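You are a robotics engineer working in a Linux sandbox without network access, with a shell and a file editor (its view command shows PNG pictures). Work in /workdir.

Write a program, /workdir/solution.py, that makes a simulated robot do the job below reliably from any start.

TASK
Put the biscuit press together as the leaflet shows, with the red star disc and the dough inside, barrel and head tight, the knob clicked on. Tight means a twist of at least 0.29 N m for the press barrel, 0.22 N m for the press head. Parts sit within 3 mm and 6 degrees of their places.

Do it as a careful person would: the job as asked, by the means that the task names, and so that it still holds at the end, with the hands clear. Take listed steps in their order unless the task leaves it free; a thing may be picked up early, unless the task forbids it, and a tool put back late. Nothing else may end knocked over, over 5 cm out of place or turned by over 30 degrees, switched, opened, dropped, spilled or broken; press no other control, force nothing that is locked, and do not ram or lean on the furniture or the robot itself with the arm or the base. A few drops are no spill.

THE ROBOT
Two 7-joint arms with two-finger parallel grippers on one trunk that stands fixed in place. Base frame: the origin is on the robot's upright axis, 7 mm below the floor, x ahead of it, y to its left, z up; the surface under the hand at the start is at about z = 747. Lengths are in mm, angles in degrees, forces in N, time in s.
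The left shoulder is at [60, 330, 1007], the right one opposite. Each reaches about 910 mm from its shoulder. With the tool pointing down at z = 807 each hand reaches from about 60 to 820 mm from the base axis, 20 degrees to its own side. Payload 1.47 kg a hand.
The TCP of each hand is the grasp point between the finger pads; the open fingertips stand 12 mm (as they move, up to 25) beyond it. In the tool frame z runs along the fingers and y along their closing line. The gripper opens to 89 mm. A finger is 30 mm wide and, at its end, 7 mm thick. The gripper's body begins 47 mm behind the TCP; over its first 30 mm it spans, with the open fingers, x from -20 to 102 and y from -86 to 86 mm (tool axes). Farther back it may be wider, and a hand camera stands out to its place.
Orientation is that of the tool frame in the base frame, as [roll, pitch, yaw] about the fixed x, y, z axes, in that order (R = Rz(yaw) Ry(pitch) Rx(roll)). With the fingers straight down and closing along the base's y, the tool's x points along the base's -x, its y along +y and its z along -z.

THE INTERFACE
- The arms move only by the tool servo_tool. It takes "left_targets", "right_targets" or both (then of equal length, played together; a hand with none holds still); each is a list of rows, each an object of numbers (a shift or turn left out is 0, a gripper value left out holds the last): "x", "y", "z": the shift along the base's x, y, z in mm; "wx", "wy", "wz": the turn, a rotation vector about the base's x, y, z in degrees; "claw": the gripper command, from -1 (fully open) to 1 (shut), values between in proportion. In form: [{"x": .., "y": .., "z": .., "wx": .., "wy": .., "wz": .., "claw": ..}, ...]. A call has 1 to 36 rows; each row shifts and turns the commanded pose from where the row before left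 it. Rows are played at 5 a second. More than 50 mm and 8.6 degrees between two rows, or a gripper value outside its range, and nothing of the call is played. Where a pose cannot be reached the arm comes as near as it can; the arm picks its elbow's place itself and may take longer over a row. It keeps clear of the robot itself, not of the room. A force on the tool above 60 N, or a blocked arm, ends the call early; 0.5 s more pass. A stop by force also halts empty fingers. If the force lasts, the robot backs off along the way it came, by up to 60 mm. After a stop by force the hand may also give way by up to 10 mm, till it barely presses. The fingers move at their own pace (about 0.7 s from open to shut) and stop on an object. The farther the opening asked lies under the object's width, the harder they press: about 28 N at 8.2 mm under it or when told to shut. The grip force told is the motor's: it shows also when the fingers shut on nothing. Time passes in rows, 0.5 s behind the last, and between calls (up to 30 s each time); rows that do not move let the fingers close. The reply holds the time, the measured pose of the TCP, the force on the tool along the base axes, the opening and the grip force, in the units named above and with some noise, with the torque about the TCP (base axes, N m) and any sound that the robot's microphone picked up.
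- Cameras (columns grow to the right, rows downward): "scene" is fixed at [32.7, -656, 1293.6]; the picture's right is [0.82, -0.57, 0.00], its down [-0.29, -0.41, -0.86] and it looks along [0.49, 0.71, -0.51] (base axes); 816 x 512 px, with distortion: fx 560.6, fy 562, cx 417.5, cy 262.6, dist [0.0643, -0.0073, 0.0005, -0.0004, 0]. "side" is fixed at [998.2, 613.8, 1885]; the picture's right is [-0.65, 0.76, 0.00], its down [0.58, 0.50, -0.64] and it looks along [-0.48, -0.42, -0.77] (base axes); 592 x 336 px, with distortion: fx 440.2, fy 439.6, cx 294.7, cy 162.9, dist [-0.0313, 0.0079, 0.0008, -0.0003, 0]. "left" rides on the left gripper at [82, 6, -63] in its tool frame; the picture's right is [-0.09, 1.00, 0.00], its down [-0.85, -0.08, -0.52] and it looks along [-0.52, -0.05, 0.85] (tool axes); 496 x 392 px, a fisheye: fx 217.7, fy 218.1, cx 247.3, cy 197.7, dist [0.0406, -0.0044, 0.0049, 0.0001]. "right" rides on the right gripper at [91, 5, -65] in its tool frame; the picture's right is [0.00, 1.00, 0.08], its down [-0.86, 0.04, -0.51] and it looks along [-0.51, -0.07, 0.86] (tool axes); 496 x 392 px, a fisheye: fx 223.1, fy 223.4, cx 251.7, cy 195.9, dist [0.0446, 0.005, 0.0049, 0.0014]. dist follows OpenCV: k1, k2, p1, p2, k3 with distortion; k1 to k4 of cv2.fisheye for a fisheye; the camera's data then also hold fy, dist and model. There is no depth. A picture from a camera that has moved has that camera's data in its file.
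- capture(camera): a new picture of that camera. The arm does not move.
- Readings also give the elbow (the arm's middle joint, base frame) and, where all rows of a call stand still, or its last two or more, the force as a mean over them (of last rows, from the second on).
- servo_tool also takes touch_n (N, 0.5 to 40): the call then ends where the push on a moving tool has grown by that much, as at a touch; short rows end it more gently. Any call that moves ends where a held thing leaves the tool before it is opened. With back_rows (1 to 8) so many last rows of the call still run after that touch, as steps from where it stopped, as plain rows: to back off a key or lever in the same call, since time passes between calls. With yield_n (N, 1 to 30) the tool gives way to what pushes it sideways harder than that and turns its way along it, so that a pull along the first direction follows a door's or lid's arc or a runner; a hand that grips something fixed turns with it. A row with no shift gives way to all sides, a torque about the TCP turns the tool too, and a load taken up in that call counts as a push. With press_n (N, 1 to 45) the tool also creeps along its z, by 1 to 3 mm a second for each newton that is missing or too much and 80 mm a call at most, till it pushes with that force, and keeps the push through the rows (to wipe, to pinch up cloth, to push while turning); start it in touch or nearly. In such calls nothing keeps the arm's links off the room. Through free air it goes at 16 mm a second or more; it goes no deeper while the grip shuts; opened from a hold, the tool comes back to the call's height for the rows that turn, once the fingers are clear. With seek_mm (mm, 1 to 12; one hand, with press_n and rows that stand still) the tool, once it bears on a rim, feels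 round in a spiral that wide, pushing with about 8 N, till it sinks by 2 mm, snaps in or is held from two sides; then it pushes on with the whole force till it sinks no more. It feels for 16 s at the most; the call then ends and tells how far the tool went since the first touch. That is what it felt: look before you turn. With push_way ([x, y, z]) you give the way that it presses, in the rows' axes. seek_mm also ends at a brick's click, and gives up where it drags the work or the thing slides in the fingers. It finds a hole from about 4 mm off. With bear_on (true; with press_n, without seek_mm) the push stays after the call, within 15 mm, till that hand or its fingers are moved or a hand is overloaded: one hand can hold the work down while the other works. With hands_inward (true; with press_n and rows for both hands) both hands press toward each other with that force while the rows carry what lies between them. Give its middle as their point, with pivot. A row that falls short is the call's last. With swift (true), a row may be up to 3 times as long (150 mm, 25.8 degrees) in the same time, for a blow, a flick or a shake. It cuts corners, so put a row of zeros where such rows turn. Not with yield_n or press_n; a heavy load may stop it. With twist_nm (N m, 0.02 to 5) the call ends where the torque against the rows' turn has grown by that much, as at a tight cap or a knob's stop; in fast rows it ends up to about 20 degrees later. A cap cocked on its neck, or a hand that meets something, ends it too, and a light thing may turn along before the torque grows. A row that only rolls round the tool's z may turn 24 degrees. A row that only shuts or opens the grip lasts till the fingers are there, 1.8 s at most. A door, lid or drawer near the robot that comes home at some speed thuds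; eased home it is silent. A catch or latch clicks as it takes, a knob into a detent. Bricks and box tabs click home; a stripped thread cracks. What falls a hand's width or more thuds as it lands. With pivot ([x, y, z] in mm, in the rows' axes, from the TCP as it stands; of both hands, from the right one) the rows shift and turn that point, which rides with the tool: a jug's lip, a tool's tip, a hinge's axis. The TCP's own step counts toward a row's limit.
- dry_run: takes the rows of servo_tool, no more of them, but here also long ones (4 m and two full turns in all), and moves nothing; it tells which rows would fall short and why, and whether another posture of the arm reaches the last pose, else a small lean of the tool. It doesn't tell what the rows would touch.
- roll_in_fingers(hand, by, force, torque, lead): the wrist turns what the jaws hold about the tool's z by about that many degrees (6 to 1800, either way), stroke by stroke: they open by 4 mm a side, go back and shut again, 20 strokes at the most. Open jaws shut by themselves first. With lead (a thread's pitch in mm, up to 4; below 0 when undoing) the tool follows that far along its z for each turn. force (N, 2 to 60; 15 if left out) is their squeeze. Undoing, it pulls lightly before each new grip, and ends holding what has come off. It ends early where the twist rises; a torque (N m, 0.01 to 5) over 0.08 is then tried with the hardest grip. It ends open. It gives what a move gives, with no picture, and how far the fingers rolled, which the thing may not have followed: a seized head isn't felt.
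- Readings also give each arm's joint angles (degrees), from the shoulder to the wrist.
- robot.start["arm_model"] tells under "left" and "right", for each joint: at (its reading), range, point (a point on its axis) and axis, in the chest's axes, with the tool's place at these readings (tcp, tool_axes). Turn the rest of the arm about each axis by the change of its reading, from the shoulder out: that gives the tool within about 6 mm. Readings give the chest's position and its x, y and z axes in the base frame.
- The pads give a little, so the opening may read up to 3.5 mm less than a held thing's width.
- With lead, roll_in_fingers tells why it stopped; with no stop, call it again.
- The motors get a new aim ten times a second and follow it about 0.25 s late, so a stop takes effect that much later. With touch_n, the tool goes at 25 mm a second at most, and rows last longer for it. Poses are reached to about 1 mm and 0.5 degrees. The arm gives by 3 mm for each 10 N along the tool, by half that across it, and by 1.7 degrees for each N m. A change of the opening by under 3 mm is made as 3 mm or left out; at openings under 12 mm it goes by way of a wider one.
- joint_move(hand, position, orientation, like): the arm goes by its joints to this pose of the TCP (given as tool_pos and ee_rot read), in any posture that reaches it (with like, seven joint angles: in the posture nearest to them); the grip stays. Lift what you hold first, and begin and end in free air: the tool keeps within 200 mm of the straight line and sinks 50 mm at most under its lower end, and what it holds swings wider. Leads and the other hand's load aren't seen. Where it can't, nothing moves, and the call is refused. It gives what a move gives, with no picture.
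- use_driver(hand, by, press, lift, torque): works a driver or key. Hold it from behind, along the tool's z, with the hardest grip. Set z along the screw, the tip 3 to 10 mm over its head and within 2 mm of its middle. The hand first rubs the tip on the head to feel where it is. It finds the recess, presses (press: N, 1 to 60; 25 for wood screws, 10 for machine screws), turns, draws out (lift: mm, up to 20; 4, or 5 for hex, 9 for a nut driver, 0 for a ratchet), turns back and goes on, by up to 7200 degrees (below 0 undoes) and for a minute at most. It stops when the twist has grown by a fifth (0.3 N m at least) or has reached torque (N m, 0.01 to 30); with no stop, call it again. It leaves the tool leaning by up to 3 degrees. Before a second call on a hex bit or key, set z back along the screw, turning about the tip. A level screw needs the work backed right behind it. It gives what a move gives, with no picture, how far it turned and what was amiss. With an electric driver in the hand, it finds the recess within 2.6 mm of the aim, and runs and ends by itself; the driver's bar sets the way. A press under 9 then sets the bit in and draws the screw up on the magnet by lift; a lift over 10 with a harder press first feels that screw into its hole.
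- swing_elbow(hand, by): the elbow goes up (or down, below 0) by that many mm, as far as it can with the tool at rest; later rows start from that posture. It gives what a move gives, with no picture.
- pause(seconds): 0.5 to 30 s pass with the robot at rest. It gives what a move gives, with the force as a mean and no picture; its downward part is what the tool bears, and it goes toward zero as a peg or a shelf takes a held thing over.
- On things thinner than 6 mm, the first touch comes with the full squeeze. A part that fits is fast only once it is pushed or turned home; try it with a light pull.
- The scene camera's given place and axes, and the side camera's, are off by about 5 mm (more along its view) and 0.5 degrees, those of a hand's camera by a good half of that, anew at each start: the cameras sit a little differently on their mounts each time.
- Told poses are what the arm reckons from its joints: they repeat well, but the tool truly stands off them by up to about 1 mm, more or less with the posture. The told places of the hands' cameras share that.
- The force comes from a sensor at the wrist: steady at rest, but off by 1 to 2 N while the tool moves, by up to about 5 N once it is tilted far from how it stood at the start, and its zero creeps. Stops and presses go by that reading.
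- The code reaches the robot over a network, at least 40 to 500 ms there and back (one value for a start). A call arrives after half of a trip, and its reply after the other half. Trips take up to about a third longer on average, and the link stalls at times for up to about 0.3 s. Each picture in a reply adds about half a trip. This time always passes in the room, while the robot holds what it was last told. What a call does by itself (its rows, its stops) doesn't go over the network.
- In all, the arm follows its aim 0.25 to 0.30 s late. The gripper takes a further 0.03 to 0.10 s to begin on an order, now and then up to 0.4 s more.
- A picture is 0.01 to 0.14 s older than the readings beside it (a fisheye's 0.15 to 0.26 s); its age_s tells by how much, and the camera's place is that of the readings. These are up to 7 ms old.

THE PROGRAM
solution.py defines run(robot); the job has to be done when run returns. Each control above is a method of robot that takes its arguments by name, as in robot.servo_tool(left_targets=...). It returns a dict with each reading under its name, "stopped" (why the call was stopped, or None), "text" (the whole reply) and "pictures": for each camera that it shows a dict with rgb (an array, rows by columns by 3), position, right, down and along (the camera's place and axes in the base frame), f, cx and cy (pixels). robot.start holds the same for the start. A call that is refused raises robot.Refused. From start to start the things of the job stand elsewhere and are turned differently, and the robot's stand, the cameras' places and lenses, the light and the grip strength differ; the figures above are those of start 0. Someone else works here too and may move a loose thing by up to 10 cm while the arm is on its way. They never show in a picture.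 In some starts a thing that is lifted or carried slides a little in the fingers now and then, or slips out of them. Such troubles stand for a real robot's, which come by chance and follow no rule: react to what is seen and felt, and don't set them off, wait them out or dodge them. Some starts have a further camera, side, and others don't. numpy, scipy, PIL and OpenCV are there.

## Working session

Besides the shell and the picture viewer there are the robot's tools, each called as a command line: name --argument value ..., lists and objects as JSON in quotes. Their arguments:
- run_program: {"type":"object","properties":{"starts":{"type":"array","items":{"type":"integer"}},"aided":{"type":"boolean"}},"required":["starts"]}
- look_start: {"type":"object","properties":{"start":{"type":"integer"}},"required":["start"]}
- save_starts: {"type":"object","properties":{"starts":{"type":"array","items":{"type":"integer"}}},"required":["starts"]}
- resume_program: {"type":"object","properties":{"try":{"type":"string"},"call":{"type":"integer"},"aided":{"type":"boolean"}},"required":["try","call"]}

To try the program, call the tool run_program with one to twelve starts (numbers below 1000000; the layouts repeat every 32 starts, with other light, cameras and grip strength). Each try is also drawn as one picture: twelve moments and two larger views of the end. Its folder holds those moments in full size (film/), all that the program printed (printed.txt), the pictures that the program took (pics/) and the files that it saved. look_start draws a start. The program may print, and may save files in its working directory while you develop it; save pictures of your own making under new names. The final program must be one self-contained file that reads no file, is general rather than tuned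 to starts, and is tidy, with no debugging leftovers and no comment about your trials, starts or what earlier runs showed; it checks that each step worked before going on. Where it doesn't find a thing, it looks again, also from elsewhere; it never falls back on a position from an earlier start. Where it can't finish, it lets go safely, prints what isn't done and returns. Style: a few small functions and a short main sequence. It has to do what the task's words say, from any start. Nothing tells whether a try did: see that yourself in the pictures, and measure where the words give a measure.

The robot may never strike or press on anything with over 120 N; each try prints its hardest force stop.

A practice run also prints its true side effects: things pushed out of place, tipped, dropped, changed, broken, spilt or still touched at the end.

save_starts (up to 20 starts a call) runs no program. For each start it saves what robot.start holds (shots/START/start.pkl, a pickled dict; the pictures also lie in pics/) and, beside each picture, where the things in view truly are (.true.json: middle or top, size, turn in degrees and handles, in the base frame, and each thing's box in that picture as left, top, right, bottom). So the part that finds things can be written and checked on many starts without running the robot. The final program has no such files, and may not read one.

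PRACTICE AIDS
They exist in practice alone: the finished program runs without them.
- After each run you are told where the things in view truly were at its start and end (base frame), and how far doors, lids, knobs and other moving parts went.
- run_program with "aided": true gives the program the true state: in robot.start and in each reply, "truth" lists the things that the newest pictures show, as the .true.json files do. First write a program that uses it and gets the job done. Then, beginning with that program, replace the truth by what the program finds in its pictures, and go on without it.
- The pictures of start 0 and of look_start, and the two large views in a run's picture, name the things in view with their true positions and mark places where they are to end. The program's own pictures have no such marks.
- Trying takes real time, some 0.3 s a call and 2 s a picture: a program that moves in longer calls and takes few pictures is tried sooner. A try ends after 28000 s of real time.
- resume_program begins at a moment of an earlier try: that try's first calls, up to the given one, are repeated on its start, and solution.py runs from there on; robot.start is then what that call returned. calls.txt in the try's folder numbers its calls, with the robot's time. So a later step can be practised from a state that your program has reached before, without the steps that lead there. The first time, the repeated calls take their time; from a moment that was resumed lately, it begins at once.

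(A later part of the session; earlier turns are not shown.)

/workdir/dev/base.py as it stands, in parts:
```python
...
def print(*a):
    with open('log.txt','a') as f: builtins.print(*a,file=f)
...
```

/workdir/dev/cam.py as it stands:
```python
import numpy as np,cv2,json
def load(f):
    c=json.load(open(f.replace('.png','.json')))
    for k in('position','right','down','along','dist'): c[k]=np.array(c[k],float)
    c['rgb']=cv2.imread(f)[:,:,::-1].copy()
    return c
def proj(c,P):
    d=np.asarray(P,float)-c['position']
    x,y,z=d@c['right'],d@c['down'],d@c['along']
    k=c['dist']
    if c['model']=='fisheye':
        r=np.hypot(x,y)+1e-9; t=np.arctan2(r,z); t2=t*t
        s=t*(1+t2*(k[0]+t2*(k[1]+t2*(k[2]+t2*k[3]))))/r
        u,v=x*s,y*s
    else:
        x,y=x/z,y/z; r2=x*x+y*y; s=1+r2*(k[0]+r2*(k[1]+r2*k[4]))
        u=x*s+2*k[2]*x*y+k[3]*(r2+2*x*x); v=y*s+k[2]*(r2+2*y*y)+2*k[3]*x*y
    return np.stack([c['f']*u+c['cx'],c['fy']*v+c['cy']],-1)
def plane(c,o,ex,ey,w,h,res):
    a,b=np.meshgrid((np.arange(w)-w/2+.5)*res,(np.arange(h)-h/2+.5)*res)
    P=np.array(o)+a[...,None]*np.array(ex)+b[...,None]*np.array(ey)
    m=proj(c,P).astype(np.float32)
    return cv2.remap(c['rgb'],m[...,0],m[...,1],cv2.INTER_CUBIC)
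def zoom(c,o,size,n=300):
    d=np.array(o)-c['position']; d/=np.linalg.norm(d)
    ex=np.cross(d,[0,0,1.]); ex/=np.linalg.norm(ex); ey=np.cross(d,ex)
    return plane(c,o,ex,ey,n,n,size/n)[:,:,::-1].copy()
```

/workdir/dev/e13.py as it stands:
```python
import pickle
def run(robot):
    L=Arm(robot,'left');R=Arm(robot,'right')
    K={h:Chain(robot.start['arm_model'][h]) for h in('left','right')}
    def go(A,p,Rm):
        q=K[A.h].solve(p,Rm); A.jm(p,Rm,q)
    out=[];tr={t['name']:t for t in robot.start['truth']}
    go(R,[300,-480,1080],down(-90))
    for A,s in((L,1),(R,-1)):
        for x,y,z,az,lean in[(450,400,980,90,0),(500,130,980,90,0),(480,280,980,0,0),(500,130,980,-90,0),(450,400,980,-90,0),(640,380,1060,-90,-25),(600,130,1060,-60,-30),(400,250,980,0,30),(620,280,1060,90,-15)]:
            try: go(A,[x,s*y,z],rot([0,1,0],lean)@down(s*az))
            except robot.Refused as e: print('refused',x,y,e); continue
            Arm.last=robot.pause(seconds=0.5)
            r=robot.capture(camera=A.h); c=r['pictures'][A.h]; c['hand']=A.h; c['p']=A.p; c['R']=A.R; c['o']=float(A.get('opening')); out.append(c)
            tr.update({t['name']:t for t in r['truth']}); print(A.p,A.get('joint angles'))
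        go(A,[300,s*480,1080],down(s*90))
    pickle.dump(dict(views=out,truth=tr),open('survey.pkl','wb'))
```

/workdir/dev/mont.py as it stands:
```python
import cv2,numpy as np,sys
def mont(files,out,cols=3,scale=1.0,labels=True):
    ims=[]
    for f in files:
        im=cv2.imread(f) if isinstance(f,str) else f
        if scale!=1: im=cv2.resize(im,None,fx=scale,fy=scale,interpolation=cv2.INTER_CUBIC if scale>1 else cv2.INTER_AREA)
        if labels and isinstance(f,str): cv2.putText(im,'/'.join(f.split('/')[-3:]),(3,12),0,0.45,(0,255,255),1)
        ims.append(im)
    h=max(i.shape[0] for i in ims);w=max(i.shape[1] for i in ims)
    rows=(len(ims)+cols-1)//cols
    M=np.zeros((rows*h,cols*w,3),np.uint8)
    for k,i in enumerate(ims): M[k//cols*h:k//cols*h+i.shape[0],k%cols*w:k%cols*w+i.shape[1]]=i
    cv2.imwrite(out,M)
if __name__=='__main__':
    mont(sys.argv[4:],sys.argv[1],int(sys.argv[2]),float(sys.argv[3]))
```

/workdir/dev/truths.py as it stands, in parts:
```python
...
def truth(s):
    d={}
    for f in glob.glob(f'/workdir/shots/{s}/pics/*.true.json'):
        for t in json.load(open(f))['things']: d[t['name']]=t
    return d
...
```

run_program --starts '[32,35,36,48,51,52,55,58,62,63,39,108]' --aided true

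```text
start 32: the program ran to its end; ended at 74 s after 59 calls; force stops 0; side effects: none; picture: runs/024_start32/film.png
truly, at the start (base frame, mm): press foot ring middle [552.0, 162.0, 760.0], turned 147.0 degrees; star disc middle [404.0, 450.0, 777.0], turned 91.0 degrees; sealing ring middle [473.0, 385.0, 776.0], turned 90.0 degrees; dough log middle [297.0, 336.0, 764.0], turned 128.0 degrees; plunger middle [422.0, -217.0, 813.0], turned 36.0 degrees; stop collar middle [537.0, -320.0, 770.0], turned -61.0 degrees; press barrel middle [585.0, 225.0, 769.0], turned -77.0 degrees; press head middle [454.0, -103.0, 755.0], turned -13.0 degrees; plunger knob middle [362.0, -323.0, 761.0], turned 165.0 degrees; diamond disc middle [391.0, 392.0, 777.0], turned -105.0 degrees; disc stand middle [492.0, 427.0, 761.0], turned -105.0 degrees; flower disc middle [423.0, 508.0, 777.0], turned -105.0 degrees; plunger stand middle [436.0, -228.0, 759.0], turned -106.0 degrees; biscuit press leaflet middle [753.0, -5.0, 879.0], turned -91.0 degrees
truly, at the end (base frame, mm): press foot ring middle [552.0, 162.0, 760.0], turned 147.0 degrees; star disc middle [404.0, 450.0, 777.0], turned 91.0 degrees; sealing ring middle [473.0, 385.0, 776.0], turned 90.0 degrees; dough log middle [297.0, 336.0, 764.0], turned 128.0 degrees; plunger middle [422.0, -217.0, 813.0], turned 36.0 degrees; stop collar middle [537.0, -320.0, 770.0], turned -61.0 degrees; press barrel middle [585.0, 225.0, 769.0], turned -77.0 degrees; press head middle [454.0, -103.0, 755.0], turned -13.0 degrees; plunger knob middle [362.0, -323.0, 761.0], turned 165.0 degrees; flower disc middle [423.0, 508.0, 777.0], turned -105.0 degrees; diamond disc middle [391.0, 392.0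, 777.0], turned -105.0 degrees; disc stand middle [492.0, 427.0, 761.0], turned -105.0 degrees; plunger stand middle [436.0, -228.0, 759.0], turned -106.0 degrees

start 35: the program ran to its end; ended at 89 s after 59 calls; force stops 0; side effects: none; picture: runs/024_start35/film.png
truly, at the start (base frame, mm): press foot ring middle [677.0, 10.0, 747.0], turned 2.0 degrees; star disc middle [517.0, 354.0, 764.0], turned -124.0 degrees; sealing ring middle [571.0, 278.0, 763.0], turned -111.0 degrees; dough log middle [572.0, 372.0, 775.0], turned 15.0 degrees; plunger middle [792.0, -180.0, 746.0], turned 73.0 degrees; stop collar middle [433.0, -298.0, 741.0], turned -68.0 degrees; press barrel middle [719.0, 429.0, 756.0], turned -41.0 degrees; press head middle [578.0, -294.0, 742.0], turned -42.0 degrees; plunger knob middle [512.0, -170.0, 762.0], turned -100.0 degrees; diamond disc middle [491.0, 299.0, 764.0], turned -111.0 degrees; plunger stand middle [576.0, -158.0, 746.0], turned -91.0 degrees; flower disc middle [534.0, 409.0, 764.0], turned -111.0 degrees; disc stand middle [594.0, 322.0, 749.0], turned -111.0 degrees
truly, at the end (base frame, mm): press foot ring middle [677.0, 10.0, 747.0], turned 2.0 degrees; star disc middle [517.0, 354.0, 764.0], turned -124.0 degrees; sealing ring middle [571.0, 278.0, 763.0], turned -111.0 degrees; dough log middle [572.0, 372.0, 775.0], turned 15.0 degrees; plunger middle [792.0, -180.0, 746.0], turned 73.0 degrees; stop collar middle [433.0, -298.0, 741.0], turned -68.0 degrees; press barrel middle [719.0, 429.0, 756.0], turned -41.0 degrees; press head middle [578.0, -294.0, 742.0], turned -42.0 degrees; plunger knob middle [512.0, -170.0, 762.0], turned -100.0 degrees; flower disc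 middle [534.0, 409.0, 764.0], turned -111.0 degrees; diamond disc middle [491.0, 299.0, 764.0], turned -111.0 degrees

start 36: the program ran to its end; ended at 76 s after 59 calls; force stops 0; side effects: none; picture: runs/024_start36/film.png
truly, at the start (base frame, mm): press foot ring middle [463.0, 168.0, 759.0], turned -94.0 degrees; star disc middle [318.0, 374.0, 776.0], turned 64.0 degrees; sealing ring middle [406.0, 326.0, 774.0], turned -100.0 degrees; dough log middle [572.0, 278.0, 773.0], turned -72.0 degrees; plunger middle [545.0, -179.0, 813.0], turned -115.0 degrees; stop collar middle [547.0, -67.0, 754.0], turned 37.0 degrees; press barrel middle [361.0, 510.0, 776.0], turned 145.0 degrees; press head middle [322.0, -276.0, 764.0], turned 24.0 degrees; plunger knob middle [482.0, -161.0, 776.0], turned -92.0 degrees; diamond disc middle [323.0, 316.0, 776.0], turned -88.0 degrees; biscuit press leaflet middle [747.0, 47.0, 879.0], turned -92.0 degrees; disc stand middle [405.0, 377.0, 760.0], turned -88.0 degrees; flower disc middle [318.0, 430.0, 776.0], turned -88.0 degrees; plunger stand middle [469.0, -217.0, 759.0], turned -89.0 degrees
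truly, at the end (base frame, mm): press foot ring middle [463.0, 168.0, 759.0], turned -94.0 degrees; star disc middle [318.0, 374.0, 776.0], turned 64.0 degrees; sealing ring middle [406.0, 326.0, 774.0], turned -100.0 degrees; dough log middle [572.0, 278.0, 773.0], turned -72.0 degrees; plunger middle [545.0, -179.0, 813.0], turned -115.0 degrees; stop collar middle [547.0, -67.0, 754.0], turned 37.0 degrees; press barrel middle [361.0, 510.0, 776.0], turned 145.0 degrees; press head middle [322.0, -276.0, 764.0], turned 24.0 degrees; plunger knob middle [482.0, -161.0, 776.0], turned -92.0 degrees; flower disc middle [318.0, 430.0, 776.0], turned -88.0 degrees; diamond disc middle [323.0, 316.0, 776.0], turned -88.0 degrees; disc stand middle [405.0, 377.0, 760.0], turned -88.0 degrees

start 48: the program ran to its end; ended at 92 s after 59 calls; force stops 0; side effects: none; picture: runs/024_start48/film.png
truly, at the start (base frame, mm): press foot ring middle [661.0, -105.0, 760.0], turned 41.0 degrees; star disc middle [511.0, 109.0, 778.0], turned -70.0 degrees; sealing ring middle [606.0, 98.0, 776.0], turned 116.0 degrees; dough log middle [676.0, 322.0, 773.0], turned -48.0 degrees; plunger middle [414.0, -403.0, 814.0], turned 84.0 degrees; stop collar middle [522.0, -302.0, 755.0], turned 90.0 degrees; press barrel middle [734.0, 221.0, 779.0], turned 68.0 degrees; press head middle [679.0, -357.0, 766.0], turned -165.0 degrees; plunger knob middle [523.0, -416.0, 776.0], turned 4.0 degrees; plunger stand middle [542.0, -424.0, 759.0], turned -102.0 degrees; diamond disc middle [535.0, 58.0, 778.0], turned -67.0 degrees; flower disc middle [492.0, 161.0, 778.0], turned -67.0 degrees; disc stand middle [592.0, 142.0, 762.0], turned -67.0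 degrees
truly, at the end (base frame, mm): press foot ring middle [661.0, -105.0, 760.0], turned 41.0 degrees; star disc middle [511.0, 109.0, 778.0], turned -70.0 degrees; sealing ring middle [606.0, 98.0, 776.0], turned 116.0 degrees; dough log middle [676.0, 322.0, 773.0], turned -48.0 degrees; plunger middle [414.0, -403.0, 814.0], turned 84.0 degrees; stop collar middle [522.0, -302.0, 755.0], turned 90.0 degrees; press barrel middle [734.0, 221.0, 779.0], turned 68.0 degrees; press head middle [679.0, -357.0, 766.0], turned -165.0 degrees; plunger knob middle [523.0, -416.0, 776.0], turned 4.0 degrees; plunger stand middle [542.0, -424.0, 759.0], turned -102.0 degrees

start 51: the program ran to its end; ended at 74 s after 59 calls; force stops 0; side effects: none; picture: runs/024_start51/film.png
truly, at the start (base frame, mm): press foot ring middle [497.0, -124.0, 756.0], turned 34.0 degrees; star disc middle [520.0, 252.0, 773.0], turned -91.0 degrees; sealing ring middle [595.0, 200.0, 771.0], turned 97.0 degrees; dough log middle [422.0, 151.0, 768.0], turned 10.0 degrees; plunger middle [547.0, -472.0, 807.0], turned -171.0 degrees; stop collar middle [579.0, -226.0, 750.0], turned -5.0 degrees; press barrel middle [807.0, 213.0, 764.0], turned -5.0 degrees; press head middle [531.0, -328.0, 766.0], turned 156.0 degrees; plunger knob middle [455.0, -388.0, 771.0], turned -54.0 degrees; plunger stand middle [497.0, -380.0, 755.0], turned -110.0 degrees; diamond disc middle [514.0, 191.0, 773.0], turned -93.0 degrees; flower disc middle [521.0, 308.0, 773.0], turned -93.0 degrees; disc stand middle [601.0, 245.0, 757.0], turned -93.0 degrees
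truly, at the end (base frame, mm): press foot ring middle [497.0, -124.0, 756.0], turned 34.0 degrees; star disc middle [520.0, 252.0, 773.0], turned -91.0 degrees; sealing ring middle [595.0, 200.0, 771.0], turned 97.0 degrees; dough log middle [422.0, 151.0, 768.0], turned 10.0 degrees; plunger middle [547.0, -472.0, 807.0], turned -171.0 degrees; stop collar middle [579.0, -226.0, 750.0], turned -5.0 degrees; press barrel middle [807.0, 213.0, 764.0], turned -5.0 degrees; press head middle [531.0, -328.0, 766.0], turned 156.0 degrees; plunger knob middle [455.0, -388.0, 771.0], turned -54.0 degrees; plunger stand middle [497.0, -380.0, 755.0], turned -110.0 degrees; flower disc middle [521.0, 308.0, 773.0], turned -93.0 degrees

start 52: the program ran to its end; ended at 79 s after 59 calls; force stops 0; side effects: none; picture: runs/024_start52/film.png
truly, at the start (base frame, mm): press foot ring middle [531.0, 170.0, 756.0], turned 99.0 degrees; star disc middle [430.0, 431.0, 774.0], turned 78.0 degrees; sealing ring middle [520.0, 417.0, 772.0], turned -72.0 degrees; dough log middle [392.0, 297.0, 768.0], turned -59.0 degrees; plunger middle [505.0, -108.0, 808.0], turned 96.0 degrees; stop collar middle [664.0, -130.0, 750.0], turned 40.0 degrees; press barrel middle [509.0, 315.0, 764.0], turned -164.0 degrees; press head middle [346.0, -163.0, 766.0], turned -139.0 degrees; plunger knob middle [598.0, -283.0, 758.0], turned 118.0 degrees; plunger stand middle [474.0, -167.0, 755.0], turned -87.0 degrees; diamond disc middle [445.0, 377.0, 774.0], turned -72.0 degrees; flower disc middle [409.0, 485.0, 774.0], turned -72.0 degrees; disc stand middle [509.0, 458.0, 757.0], turned -72.0 degrees
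truly, at the end (base frame, mm): press foot ring middle [531.0, 170.0, 756.0], turned 99.0 degrees; star disc middle [430.0, 431.0, 774.0], turned 78.0 degrees; sealing ring middle [520.0, 417.0, 772.0], turned -72.0 degrees; dough log middle [392.0, 297.0, 768.0], turned -59.0 degrees; plunger middle [505.0, -108.0, 808.0], turned 96.0 degrees; stop collar middle [664.0, -130.0, 750.0], turned 40.0 degrees; press barrel middle [509.0, 315.0, 764.0], turned -164.0 degrees; press head middle [346.0, -163.0, 766.0], turned -139.0 degrees; plunger knob middle [598.0, -283.0, 758.0], turned 118.0 degrees; flower disc middle [409.0, 485.0, 774.0], turned -72.0 degrees; diamond disc middle [445.0, 377.0, 774.0], turned -72.0 degrees; disc stand middle [509.0, 458.0, 757.0], turned -72.0 degrees

start 55: the program ran to its end; ended at 92 s after 59 calls; force stops 0; side effects: none; picture: runs/024_start55/film.png
truly, at the start (base frame, mm): press foot ring middle [443.0, -198.0, 762.0], turned 174.0 degrees; star disc middle [408.0, 221.0, 778.0], turned -96.0 degrees; sealing ring middle [485.0, 179.0, 777.0], turned -83.0 degrees; dough log middle [681.0, 200.0, 765.0], turned 96.0 degrees; plunger middle [628.0, -354.0, 801.0], turned -28.0 degrees; stop collar middle [452.0, -341.0, 772.0], turned -112.0 degrees; press barrel middle [570.0, 305.0, 786.0], turned -17.0 degrees; press head middle [564.0, -530.0, 771.0], turned 74.0 degrees; plunger knob middle [328.0, -273.0, 762.0], turned -134.0 degrees; diamond disc middle [413.0, 162.0, 778.0], turned -85.0 degrees; plunger stand middle [454.0, -419.0, 761.0], turned -109.0 degrees; disc stand middle [492.0, 226.0, 762.0], turned -85.0 degrees; flower disc middle [404.0, 278.0, 778.0], turned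 -85.0 degrees; biscuit press leaflet middle [773.0, -79.0, 881.0], turned -88.0 degrees
truly, at the end (base frame, mm): press foot ring middle [443.0, -198.0, 762.0], turned 174.0 degrees; star disc middle [408.0, 221.0, 778.0], turned -96.0 degrees; sealing ring middle [485.0, 179.0, 777.0], turned -83.0 degrees; dough log middle [681.0, 200.0, 765.0], turned 96.0 degrees; plunger middle [628.0, -354.0, 801.0], turned -28.0 degrees; stop collar middle [452.0, -341.0, 772.0], turned -112.0 degrees; press barrel middle [570.0, 305.0, 786.0], turned -17.0 degrees; press head middle [564.0, -530.0, 771.0], turned 74.0 degrees; plunger knob middle [328.0, -273.0, 762.0], turned -134.0 degrees; plunger stand middle [454.0, -419.0, 761.0], turned -109.0 degrees; flower disc middle [404.0, 278.0, 778.0], turned -85.0 degrees

start 58: the program ran to its end; ended at 78 s after 59 calls; force stops 0; side effects: none; picture: runs/024_start58/film.png
truly, at the start (base frame, mm): press foot ring middle [564.0, 66.0, 744.0], turned 150.0 degrees; star disc middle [372.0, 352.0, 760.0], turned 106.0 degrees; sealing ring middle [450.0, 314.0, 759.0], turned -122.0 degrees; dough log middle [660.0, 371.0, 757.0], turned 110.0 degrees; plunger middle [416.0, -124.0, 797.0], turned -24.0 degrees; stop collar middle [524.0, -162.0, 754.0], turned -141.0 degrees; press barrel middle [697.0, 300.0, 753.0], turned -146.0 degrees; press head middle [592.0, -299.0, 748.0], turned 2.0 degrees; plunger knob middle [639.0, -229.0, 760.0], turned -145.0 degrees; plunger stand middle [522.0, -180.0, 743.0], turned -95.0 degrees; diamond disc middle [372.0, 295.0, 760.0], turned -85.0 degrees; disc stand middle [451.0, 358.0, 745.0], turned -85.0 degrees; flower disc middle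 [362.0, 406.0, 760.0], turned -85.0 degrees
truly, at the end (base frame, mm): press foot ring middle [564.0, 66.0, 744.0], turned 150.0 degrees; star disc middle [372.0, 352.0, 760.0], turned 106.0 degrees; sealing ring middle [450.0, 314.0, 759.0], turned -122.0 degrees; dough log middle [660.0, 371.0, 757.0], turned 110.0 degrees; plunger middle [416.0, -124.0, 797.0], turned -24.0 degrees; stop collar middle [524.0, -162.0, 754.0], turned -141.0 degrees; press barrel middle [697.0, 300.0, 753.0], turned -146.0 degrees; press head middle [592.0, -299.0, 748.0], turned 2.0 degrees; plunger knob middle [639.0, -229.0, 760.0], turned -145.0 degrees; flower disc middle [362.0, 406.0, 760.0], turned -85.0 degrees; diamond disc middle [372.0, 295.0, 760.0], turned -85.0 degrees; disc stand middle [451.0, 358.0, 745.0], turned -85.0 degrees

start 62: the program ran to its end; ended at 101 s after 59 calls; force stops 0; side effects: none; picture: runs/024_start62/film.png
truly, at the start (base frame, mm): press foot ring middle [540.0, -4.0, 763.0], turned -14.0 degrees; star disc middle [418.0, 272.0, 779.0], turned 96.0 degrees; sealing ring middle [511.0, 248.0, 777.0], turned 88.0 degrees; dough log middle [524.0, 156.0, 766.0], turned 13.0 degrees; plunger middle [559.0, -411.0, 800.0], turned -110.0 degrees; stop collar middle [602.0, -232.0, 772.0], turned 61.0 degrees; press barrel middle [484.0, 346.0, 787.0], turned -169.0 degrees; press head middle [672.0, -296.0, 773.0], turned -15.0 degrees; plunger knob middle [487.0, -271.0, 778.0], turned 53.0 degrees; diamond disc middle [434.0, 217.0, 779.0], turned -78.0 degrees; flower disc middle [410.0, 329.0, 779.0], turned -78.0 degrees; plunger stand middle [571.0, -251.0, 762.0], turned -71.0 degrees; disc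 stand middle [507.0, 291.0, 763.0], turned -78.0 degrees
truly, at the end (base frame, mm): press foot ring middle [540.0, -4.0, 763.0], turned -14.0 degrees; star disc middle [418.0, 272.0, 779.0], turned 96.0 degrees; sealing ring middle [511.0, 248.0, 777.0], turned 88.0 degrees; dough log middle [524.0, 156.0, 766.0], turned 13.0 degrees; plunger middle [559.0, -411.0, 800.0], turned -110.0 degrees; stop collar middle [602.0, -232.0, 772.0], turned 61.0 degrees; press barrel middle [484.0, 346.0, 787.0], turned -169.0 degrees; press head middle [672.0, -296.0, 773.0], turned -15.0 degrees; plunger knob middle [487.0, -271.0, 778.0], turned 53.0 degrees; flower disc middle [410.0, 329.0, 779.0], turned -78.0 degrees; diamond disc middle [434.0, 217.0, 779.0], turned -78.0 degrees; disc stand middle [507.0, 291.0, 763.0], turned -78.0 degrees

start 63: the program ran to its end; ended at 75 s after 59 calls; force stops 0; side effects: none; picture: runs/024_start63/film.png
truly, at the start (base frame, mm): press foot ring middle [417.0, 287.0, 757.0], turned 9.0 degrees; star disc middle [280.0, 460.0, 775.0], turned 102.0 degrees; sealing ring middle [356.0, 413.0, 773.0], turned 70.0 degrees; dough log middle [338.0, 496.0, 786.0], turned -80.0 degrees; plunger middle [453.0, -124.0, 810.0], turned -175.0 degrees; stop collar middle [302.0, -271.0, 767.0], turned -179.0 degrees; press barrel middle [532.0, 475.0, 775.0], turned -54.0 degrees; press head middle [546.0, -293.0, 764.0], turned 167.0 degrees; plunger knob middle [346.0, -45.0, 758.0], turned -85.0 degrees; disc stand middle [367.0, 459.0, 759.0], turned -91.0 degrees; flower disc middle [281.0, 516.0, 775.0], turned -91.0 degrees; biscuit press leaflet middle [702.0, 37.0, 877.0], turned -84.0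 degrees; diamond disc middle [278.0, 404.0, 775.0], turned -91.0 degrees; plunger stand middle [430.0, -211.0, 756.0], turned -90.0 degrees
truly, at the end (base frame, mm): press foot ring middle [417.0, 287.0, 757.0], turned 9.0 degrees; star disc middle [280.0, 460.0, 775.0], turned 102.0 degrees; sealing ring middle [356.0, 413.0, 773.0], turned 70.0 degrees; dough log middle [338.0, 496.0, 786.0], turned -80.0 degrees; plunger middle [453.0, -124.0, 810.0], turned -175.0 degrees; stop collar middle [302.0, -271.0, 767.0], turned -179.0 degrees; press barrel middle [532.0, 475.0, 775.0], turned -54.0 degrees; press head middle [546.0, -293.0, 764.0], turned 167.0 degrees; plunger knob middle [346.0, -45.0, 758.0], turned -85.0 degrees; flower disc middle [281.0, 516.0, 775.0], turned -91.0 degrees; diamond disc middle [278.0, 404.0, 775.0], turned -91.0 degrees; disc stand middle [367.0, 459.0, 759.0], turned -91.0 degrees; plunger stand middle [430.0, -211.0, 756.0], turned -90.0 degrees

start 39: the program ran to its end; ended at 91 s after 59 calls; force stops 0; side effects: none; picture: runs/024_start39/film.png
truly, at the start (base frame, mm): press foot ring middle [566.0, -28.0, 757.0], turned -1.0 degrees; star disc middle [405.0, 264.0, 775.0], turned -112.0 degrees; sealing ring middle [484.0, 212.0, 774.0], turned 97.0 degrees; dough log middle [527.0, 124.0, 770.0], turned 60.0 degrees; plunger middle [293.0, -232.0, 794.0], turned -93.0 degrees; stop collar middle [482.0, -250.0, 767.0], turned 78.0 degrees; press barrel middle [603.0, 377.0, 775.0], turned 31.0 degrees; press head middle [317.0, -432.0, 753.0], turned -119.0 degrees; plunger knob middle [538.0, -274.0, 773.0], turned -111.0 degrees; plunger stand middle [449.0, -291.0,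 756.0], turned -83.0 degrees; diamond disc middle [396.0, 210.0, 775.0], turned -94.0 degrees; flower disc middle [404.0, 323.0, 775.0], turned -94.0 degrees; biscuit press leaflet middle [762.0, -166.0, 877.0], turned -88.0 degrees; disc stand middle [488.0, 261.0, 759.0], turned -94.0 degrees
truly, at the end (base frame, mm): press foot ring middle [566.0, -28.0, 757.0], turned -1.0 degrees; star disc middle [405.0, 264.0, 775.0], turned -112.0 degrees; sealing ring middle [484.0, 212.0, 774.0], turned 97.0 degrees; dough log middle [527.0, 124.0, 770.0], turned 60.0 degrees; plunger middle [293.0, -232.0, 794.0], turned -93.0 degrees; stop collar middle [482.0, -250.0, 767.0], turned 78.0 degrees; press barrel middle [603.0, 377.0, 775.0], turned 31.0 degrees; press head middle [317.0, -432.0, 753.0], turned -119.0 degrees; plunger knob middle [538.0, -274.0, 773.0], turned -111.0 degrees; flower disc middle [404.0, 323.0, 775.0], turned -94.0 degrees; plunger stand middle [449.0, -291.0, 756.0], turned -83.0 degrees; diamond disc middle [396.0, 210.0, 775.0], turned -94.0 degrees; disc stand middle [488.0, 261.0, 759.0], turned -94.0 degrees

start 108: the program ran to its end; ended at 86 s after 59 calls; force stops 0; side effects: none; picture: runs/024_start108/film.png
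truly, at the start (base frame, mm): press foot ring middle [507.0, -23.0, 750.0], turned 30.0 degrees; star disc middle [381.0, 294.0, 767.0], turned -107.0 degrees; sealing ring middle [472.0, 253.0, 765.0], turned 129.0 degrees; dough log middle [540.0, 442.0, 754.0], turned 85.0 degrees; plunger middle [395.0, -222.0, 802.0], turned 28.0 degrees; stop collar middle [334.0, -210.0, 759.0], turned 89.0 degrees; press barrel middle [592.0, 322.0, 774.0], turned -97.0 degrees; press head middle [468.0, -416.0, 745.0], turned 63.0 degrees; plunger knob middle [345.0, -410.0, 750.0], turned -37.0 degrees; diamond disc middle [390.0, 237.0, 767.0], turned -83.0 degrees; disc stand middle [471.0, 307.0, 751.0], turned -83.0 degrees; flower disc middle [375.0, 355.0, 767.0], turned -83.0 degrees; plunger stand middle [432.0, -288.0, 749.0], turned -91.0 degrees; biscuit press leaflet middle [765.0, -132.0, 869.0], turned -82.0 degrees
truly, at the end (base frame, mm): press foot ring middle [507.0, -23.0, 750.0], turned 30.0 degrees; star disc middle [381.0, 294.0, 767.0], turned -107.0 degrees; sealing ring middle [472.0, 253.0, 765.0], turned 129.0 degrees; dough log middle [540.0, 442.0, 754.0], turned 85.0 degrees; plunger middle [395.0, -222.0, 802.0], turned 28.0 degrees; stop collar middle [334.0, -210.0, 759.0], turned 89.0 degrees; press barrel middle [592.0, 322.0, 774.0], turned -97.0 degrees; press head middle [468.0, -416.0, 745.0], turned 63.0 degrees; plunger knob middle [345.0, -410.0, 750.0], turned -37.0 degrees; flower disc middle [375.0, 355.0, 767.0], turned -83.0 degrees; diamond disc middle [390.0, 237.0, 767.0], turned -83.0 degrees; plunger stand middle [432.0, -288.0, 749.0], turned -91.0 degrees; disc stand middle [471.0, 307.0, 751.0], turned -83.0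 degrees
```

```bash
cd /workdir; find runs/024_start35 -name "*.pkl"; cat $(find runs/024_start35 -name log.txt); python3 dev/mont.py v/a.png 3 1 $(ls runs/024_start35/pics/*_right.png | tail -9)
```

```text
runs/024_start35/survey.pkl
[450.2 400.  980.1] [-10.5 -14.3   0.3 129.7   0.2  64.8  79.6]
[500.2 131.2 979.9] [ 18.9   2.1   5.4 112.4  -0.2  65.6 114.4]
[480.1 280.1 980.3] [  7.1  -9.3  -0.3 124.8   0.   64.4   6.8]
[500.1 130.3 979.7] [ 17.8   2.1   6.8 112.4  -0.3  65.4 -65.2]
[451.  399.1 979.6] [ -9.1 -14.3  -0.9 129.8  -0.3  64.4 -99.7]
[ 639.2  381.1 1060.1] [ -6.3   1.7   0.6 108.5   3.3  45.1 -97.4]
[ 599.9  129.8 1060. ] [  8.8  -0.7  14.7 112.9 -17.4  41.4 -26.2]
[399.6 249.4 979.7] [  2.2   1.5   7.7 112.3   4.6  96.    9.1]
[ 619.9  280.1 1059.8] [  2.2   4.2   3.5 101.3  -1.9  59.5  96.5]
[ 450.1 -400.1  979.6] [-10.1 -14.4  -0.2 129.8   0.1  64.6  79.9]
[ 499.9 -131.   980. ] [ 16.9   2.1   7.5 112.4  -0.1  65.5 114.6]
[ 480.  -281.3  980.2] [ 10.5  -9.4  -3.7 124.9  -0.6  64.4   7.2]
[ 500.1 -130.8  980.6] [ 20.9   2.    3.5 112.3  -0.1  65.6 -65.6]
[ 450.6 -399.2  980. ] [ -8.4 -14.4  -1.6 129.8  -0.4  64.5 -99.8]
[ 639.3 -380.5 1059.9] [ -5.6   1.6  -0.1 108.7   3.3  44.8 -97.3]
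[ 600.7 -130.4 1060.2] [  9.4  -0.7  13.9 112.9 -17.2  41.2 -26.6]
[ 400.4 -250.4  979.8] [  2.8   1.3   7.  112.5   4.7  95.6   8.8]
[ 620.1 -280.2 1059.9] [  2.8   4.4   2.9 100.9  -1.8  59.8  96.2]
```

View /workdir/v/a.png

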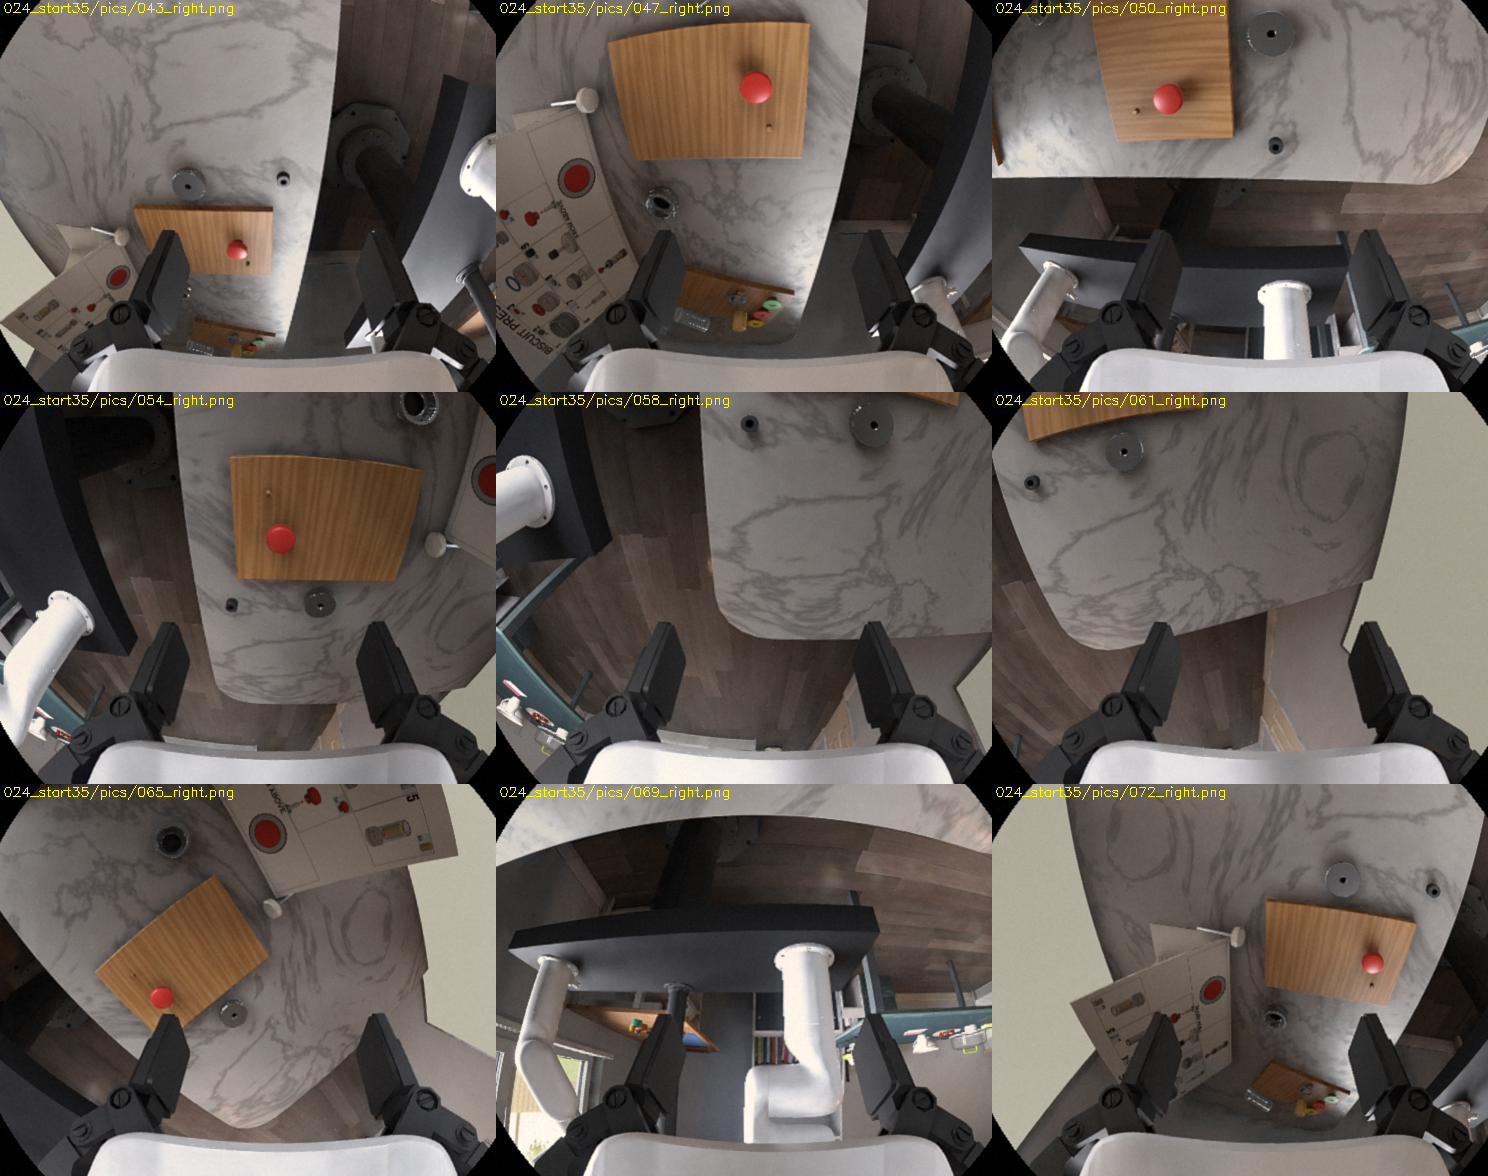

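```bash
cd /workdir; cat > dev/cal1.py <<'E'
import numpy as np, cv2, pickle, glob, time, sys
from itertools import combinations
from scipy.optimize import least_squares
from scipy.spatial.transform import Rotation as Ro
np.set_printoptions(precision=2,suppress=True,linewidth=200)
sys.path.insert(0,'dev')
from cam import proj
RES=1.3
X,Y=np.meshgrid(np.arange(200,1150,RES),np.arange(-750,750,RES))
G=np.dstack([X,Y,np.full_like(X,740)])
def feats(c):
    m=proj(c,G).astype(np.float32)
    g=np.log(cv2.cvtColor(c['rgb'],cv2.COLOR_RGB2GRAY)+np.float32(8))
    g=g-cv2.GaussianBlur(g,(0,0),12)
    im=cv2.remap(np.clip(128+250*g,0,255).astype(np.uint8),m,None,cv2.INTER_CUBIC)
    ok=(m[...,0]>8)&(m[...,0]<488)&(m[...,1]>8)&(m[...,1]<330)&(np.hypot(X-c['position'][0],Y-c['position'][1])<1.7*(c['position'][2]-740))
    S=cv2.SIFT_create(1200,contrastThreshold=0.02,enable_precise_upscale=True)
    k=S.detect(im,ok.astype(np.uint8))
    k=list({p.pt:p for p in k}.values())
    for p in k: p.angle=0
    k,d=S.compute(im,k)
    P=np.array([(200+p.pt[0]*RES,-750+p.pt[1]*RES,740) for p in k])-c['position']
    return P/np.linalg.norm(P,axis=1)[:,None],d
def calib(V):
    F=[feats(c) for c in V]; M=[]
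    for i,j in combinations(range(len(V)),2):
        for a,b in cv2.BFMatcher().knnMatch(F[i][1],F[j][1],k=2):
            if a.distance<.7*b.distance: M.append((i,j,F[i][0][a.queryIdx],F[j][0][a.trainIdx]))
    I=np.array([m[:2] for m in M]); D=np.array([m[2:] for m in M])
    C=np.array([c['position'] for c in V]); Rt=np.array([c['R'] for c in V]); H=np.array([c['hand']=='right' for c in V]).astype(int)
    def rays(x):
        e=x[:12].reshape(2,2,3)[H]; w=np.einsum('vij,vkj->kvi',Rt,e)
        return (C+w[0])[I],D+np.cross(np.radians(w[1])[I],D)
    def tri(x):
        c,d=rays(x); n=np.cross(d[:,0],d[:,1]); b=c[:,1]-c[:,0]; s=np.linalg.norm(n,axis=1)
        return c[:,0]+d[:,0]*((np.cross(b,d[:,1])*n).sum(1)/s**2)[:,None],(b*n).sum(1)/s,s
    x=np.zeros(13)
    P,gap,s=tri(x); ok=(abs(gap)<12)&(s>.25)&(abs(P[:,2]-745)<35); I0,D0=I,D; I=I[ok];D=D[ok]
    prior=np.r_[np.tile([.3,.3,.3,3,3,3],2),0]
    x=least_squares(lambda x:np.r_[tri(x)[1],x*prior],x,loss='cauchy',f_scale=1).x
    z=tri(x)[0][:,2]; zs=np.arange(720,765,.5)
    x[12]=zs[np.argmax([(abs(z-t)<2).sum()+.7*(abs(z-t-15)<2).sum() for t in zs])]
    x0=x.copy()
    ok=abs(z-x[12])<4; I=I[ok];D=D[ok]
    def res(x):
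        c,d=rays(x); p=c+d*((x[12]-c[...,2])/d[...,2])[...,None]
        return np.r_[(p[:,0,:2]-p[:,1,:2]).ravel(),x*prior]
    r=least_squares(res,x,loss='cauchy',f_scale=1); x=r.x
    n=len(I); I,D=I0,D0
    P,gap,s=tri(x)
    return x,x0,n,np.median(abs(r.fun)),P[(abs(gap)<1.5)&(s>.15)]
if __name__=='__main__':
  for f in sorted(glob.glob('runs/024_*/survey.pkl')):
    d=pickle.load(open(f,'rb')); t=time.time(); V=[v for i,v in enumerate(d['views']) if i%9!=7]
    x,x0,n,e,P=calib(V)
    print(f[9:18],x,'tz err',round(x[12]-d['truth']['press foot ring']['foot_top_z'][0],1),n,round(e,2),round(time.time()-t,1),(P[:,2]>x[12]+40).sum()); print('         ',x0)
E
python3 dev/cal1.py
```

```text
start108/ [ -0.66   2.48  -1.19   0.03  -0.16  -0.37  -4.24   2.02   3.76  -0.05   0.11   0.12 737.53] tz err 0.5 2380 0.47 4.3 99
          [ -0.68   2.41  -1.11   0.03  -0.15  -0.38  -2.79   2.27   3.53  -0.01  -0.11   0.11 737.5 ]
start32/s [  4.95   1.03  -4.97   0.02  -0.17   0.22   1.88  -1.61  -2.04  -0.07   0.12  -0.22 746.92] tz err -0.1 1180 0.54 4.1 76
          [  4.39   0.5   -6.67  -0.11  -0.05   0.26   1.84  -1.58  -2.41  -0.06   0.14  -0.22 747.5 ]
start35/s [ -2.57   0.29   7.42  -0.18  -0.27   0.22   0.28  -0.54  -0.13   0.05   0.14  -0.18 734.56] tz err 0.6 1424 0.5 4.3 54
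          [ -2.45   0.13   7.3   -0.2   -0.27   0.22  -0.03  -0.52  -0.17   0.05   0.21  -0.18 734.5 ]
start36/s [  1.86   5.06  -3.7   -0.01  -0.16  -0.13   1.6    2.15  -2.3    0.15  -0.55  -0.12 745.36] tz err -0.6 1277 0.41 4.1 95
          [  1.78   4.71  -3.83  -0.04  -0.17  -0.16   1.55   2.12  -2.95   0.15  -0.55  -0.12 746.  ]
start39/s [  1.01   1.08  -3.09  -0.11  -0.19  -0.28  -0.82   2.67  -0.17   0.    -0.2    0.01 744.94] tz err 0.9 466 0.59 4.2 114
          [  1.19   1.02  -3.1   -0.14  -0.22  -0.24  -0.69   2.72  -0.37  -0.    -0.22   0.03 745.5 ]
start48/s [  1.58   1.11  -2.75   0.1   -0.05  -0.02   4.36  -0.74   1.03   0.27  -0.32  -0.01 746.  ] tz err -1.0 729 0.52 4.0 37
          [  1.85   0.63  -2.36   0.04  -0.13  -0.05   4.56  -0.56   1.08   0.29  -0.31   0.01 745.5 ]
start51/s [ -1.53   1.44   3.59   0.02  -0.07   0.1    0.42   2.49  -0.43   0.09  -0.12  -0.33 743.08] tz err 0.1 3496 0.4 4.1 55
          [ -1.55   1.36   3.61   0.    -0.07   0.1    0.45   2.58  -0.29   0.1   -0.11  -0.33 743.  ]
start52/s [ -1.3    1.27   4.87   0.35   0.14  -0.42  -0.08   2.51   4.35   0.31  -0.1    0.08 741.31] tz err -0.7 2506 0.53 4.0 91
          [ -1.23   0.93   4.82   0.29   0.11  -0.43  -0.21   2.55   4.18   0.29  -0.07   0.09 741.5 ]
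start55/s [ -1.49   1.24  -0.83  -0.07   0.11  -0.18  -2.63   4.4    4.18  -0.17  -0.28  -0.35 748.07] tz err 0.1 267 0.61 4.0 79
          [ -2.33   0.84  -1.49  -0.1    0.21  -0.21  -2.58   4.44   3.71  -0.17  -0.29  -0.35 748.5 ]
start58/s [ -0.14   0.43   3.43   0.29  -0.09  -0.24   4.76  -0.7   -2.52   0.09  -0.23  -0.42 730.48] tz err -0.5 2418 0.48 3.9 158
          [ -0.79   0.36   3.09   0.28   0.03  -0.24   4.67  -0.62  -2.43   0.1   -0.21  -0.41 730.5 ]
start62/s [ -0.74   0.13  -3.5   -0.21  -0.08  -0.     1.2   -1.28  -3.03   0.04  -0.09  -0.29 750.15] tz err 1.1 1661 0.5 4.0 61
          [ -1.15  -0.    -3.94  -0.23   0.    -0.02   1.36  -1.14  -2.62   0.06  -0.09  -0.27 750.  ]
start63/s [ -1.53   1.27   0.27  -0.06   0.01   0.01  -1.68  -3.6   -1.2   -0.02   0.1   -0.15 743.59] tz err -0.4 1899 0.36 4.0 101
          [ -1.56   1.08   0.38  -0.08   0.01   0.01  -1.53  -3.55  -0.85  -0.01   0.08  -0.14 743.5 ]
```

```bash
cd /workdir; cat > /tmp/z.py <<'E'
import sys,glob; sys.path.insert(0,'dev')
from cam import *; from truths import *
out=[]
for n,sz in [('press foot ring',80),('press head',80),('plunger knob',60),('stop collar',40),('plunger',130),('dough log',80),('star disc',70),('sealing ring',70),('press barrel',130)]:
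    L=[]
    for run,s in(('003_start0',0),('004_start12',12)):
        p=np.array(truth(s)[n]['centre'])
        for f in glob.glob(f'runs/{run}/pics/*_[lr]*.png'):
            c=load(f); u=proj(c,p); d=p-c['position']
            if 90<u[0]<400 and 40<u[1]<230: L.append((np.linalg.norm(d),-d[2]/np.linalg.norm(d),f,c,p))
    L.sort(key=lambda a:a[0]); a=L[0]; b=min([l for l in L[1:] if l[0]<max(230,L[1][0])+1],key=lambda l:l[1])
    for l in (a,b):
        im=zoom(l[3],l[4],sz,280); cv2.putText(im,f'{l[2][5:8]}/{l[2][-13:-4]} {l[0]:.0f} el{np.degrees(np.arcsin(l[1])):.0f} w{sz}',(2,12),0,.4,(0,255,255)); out.append(im)
cv2.imwrite('v/a.png',np.vstack([np.hstack(out[i:i+6]) for i in(0,6,12)]))
E
python3 /tmp/z.py
```

```text
(no output)
```

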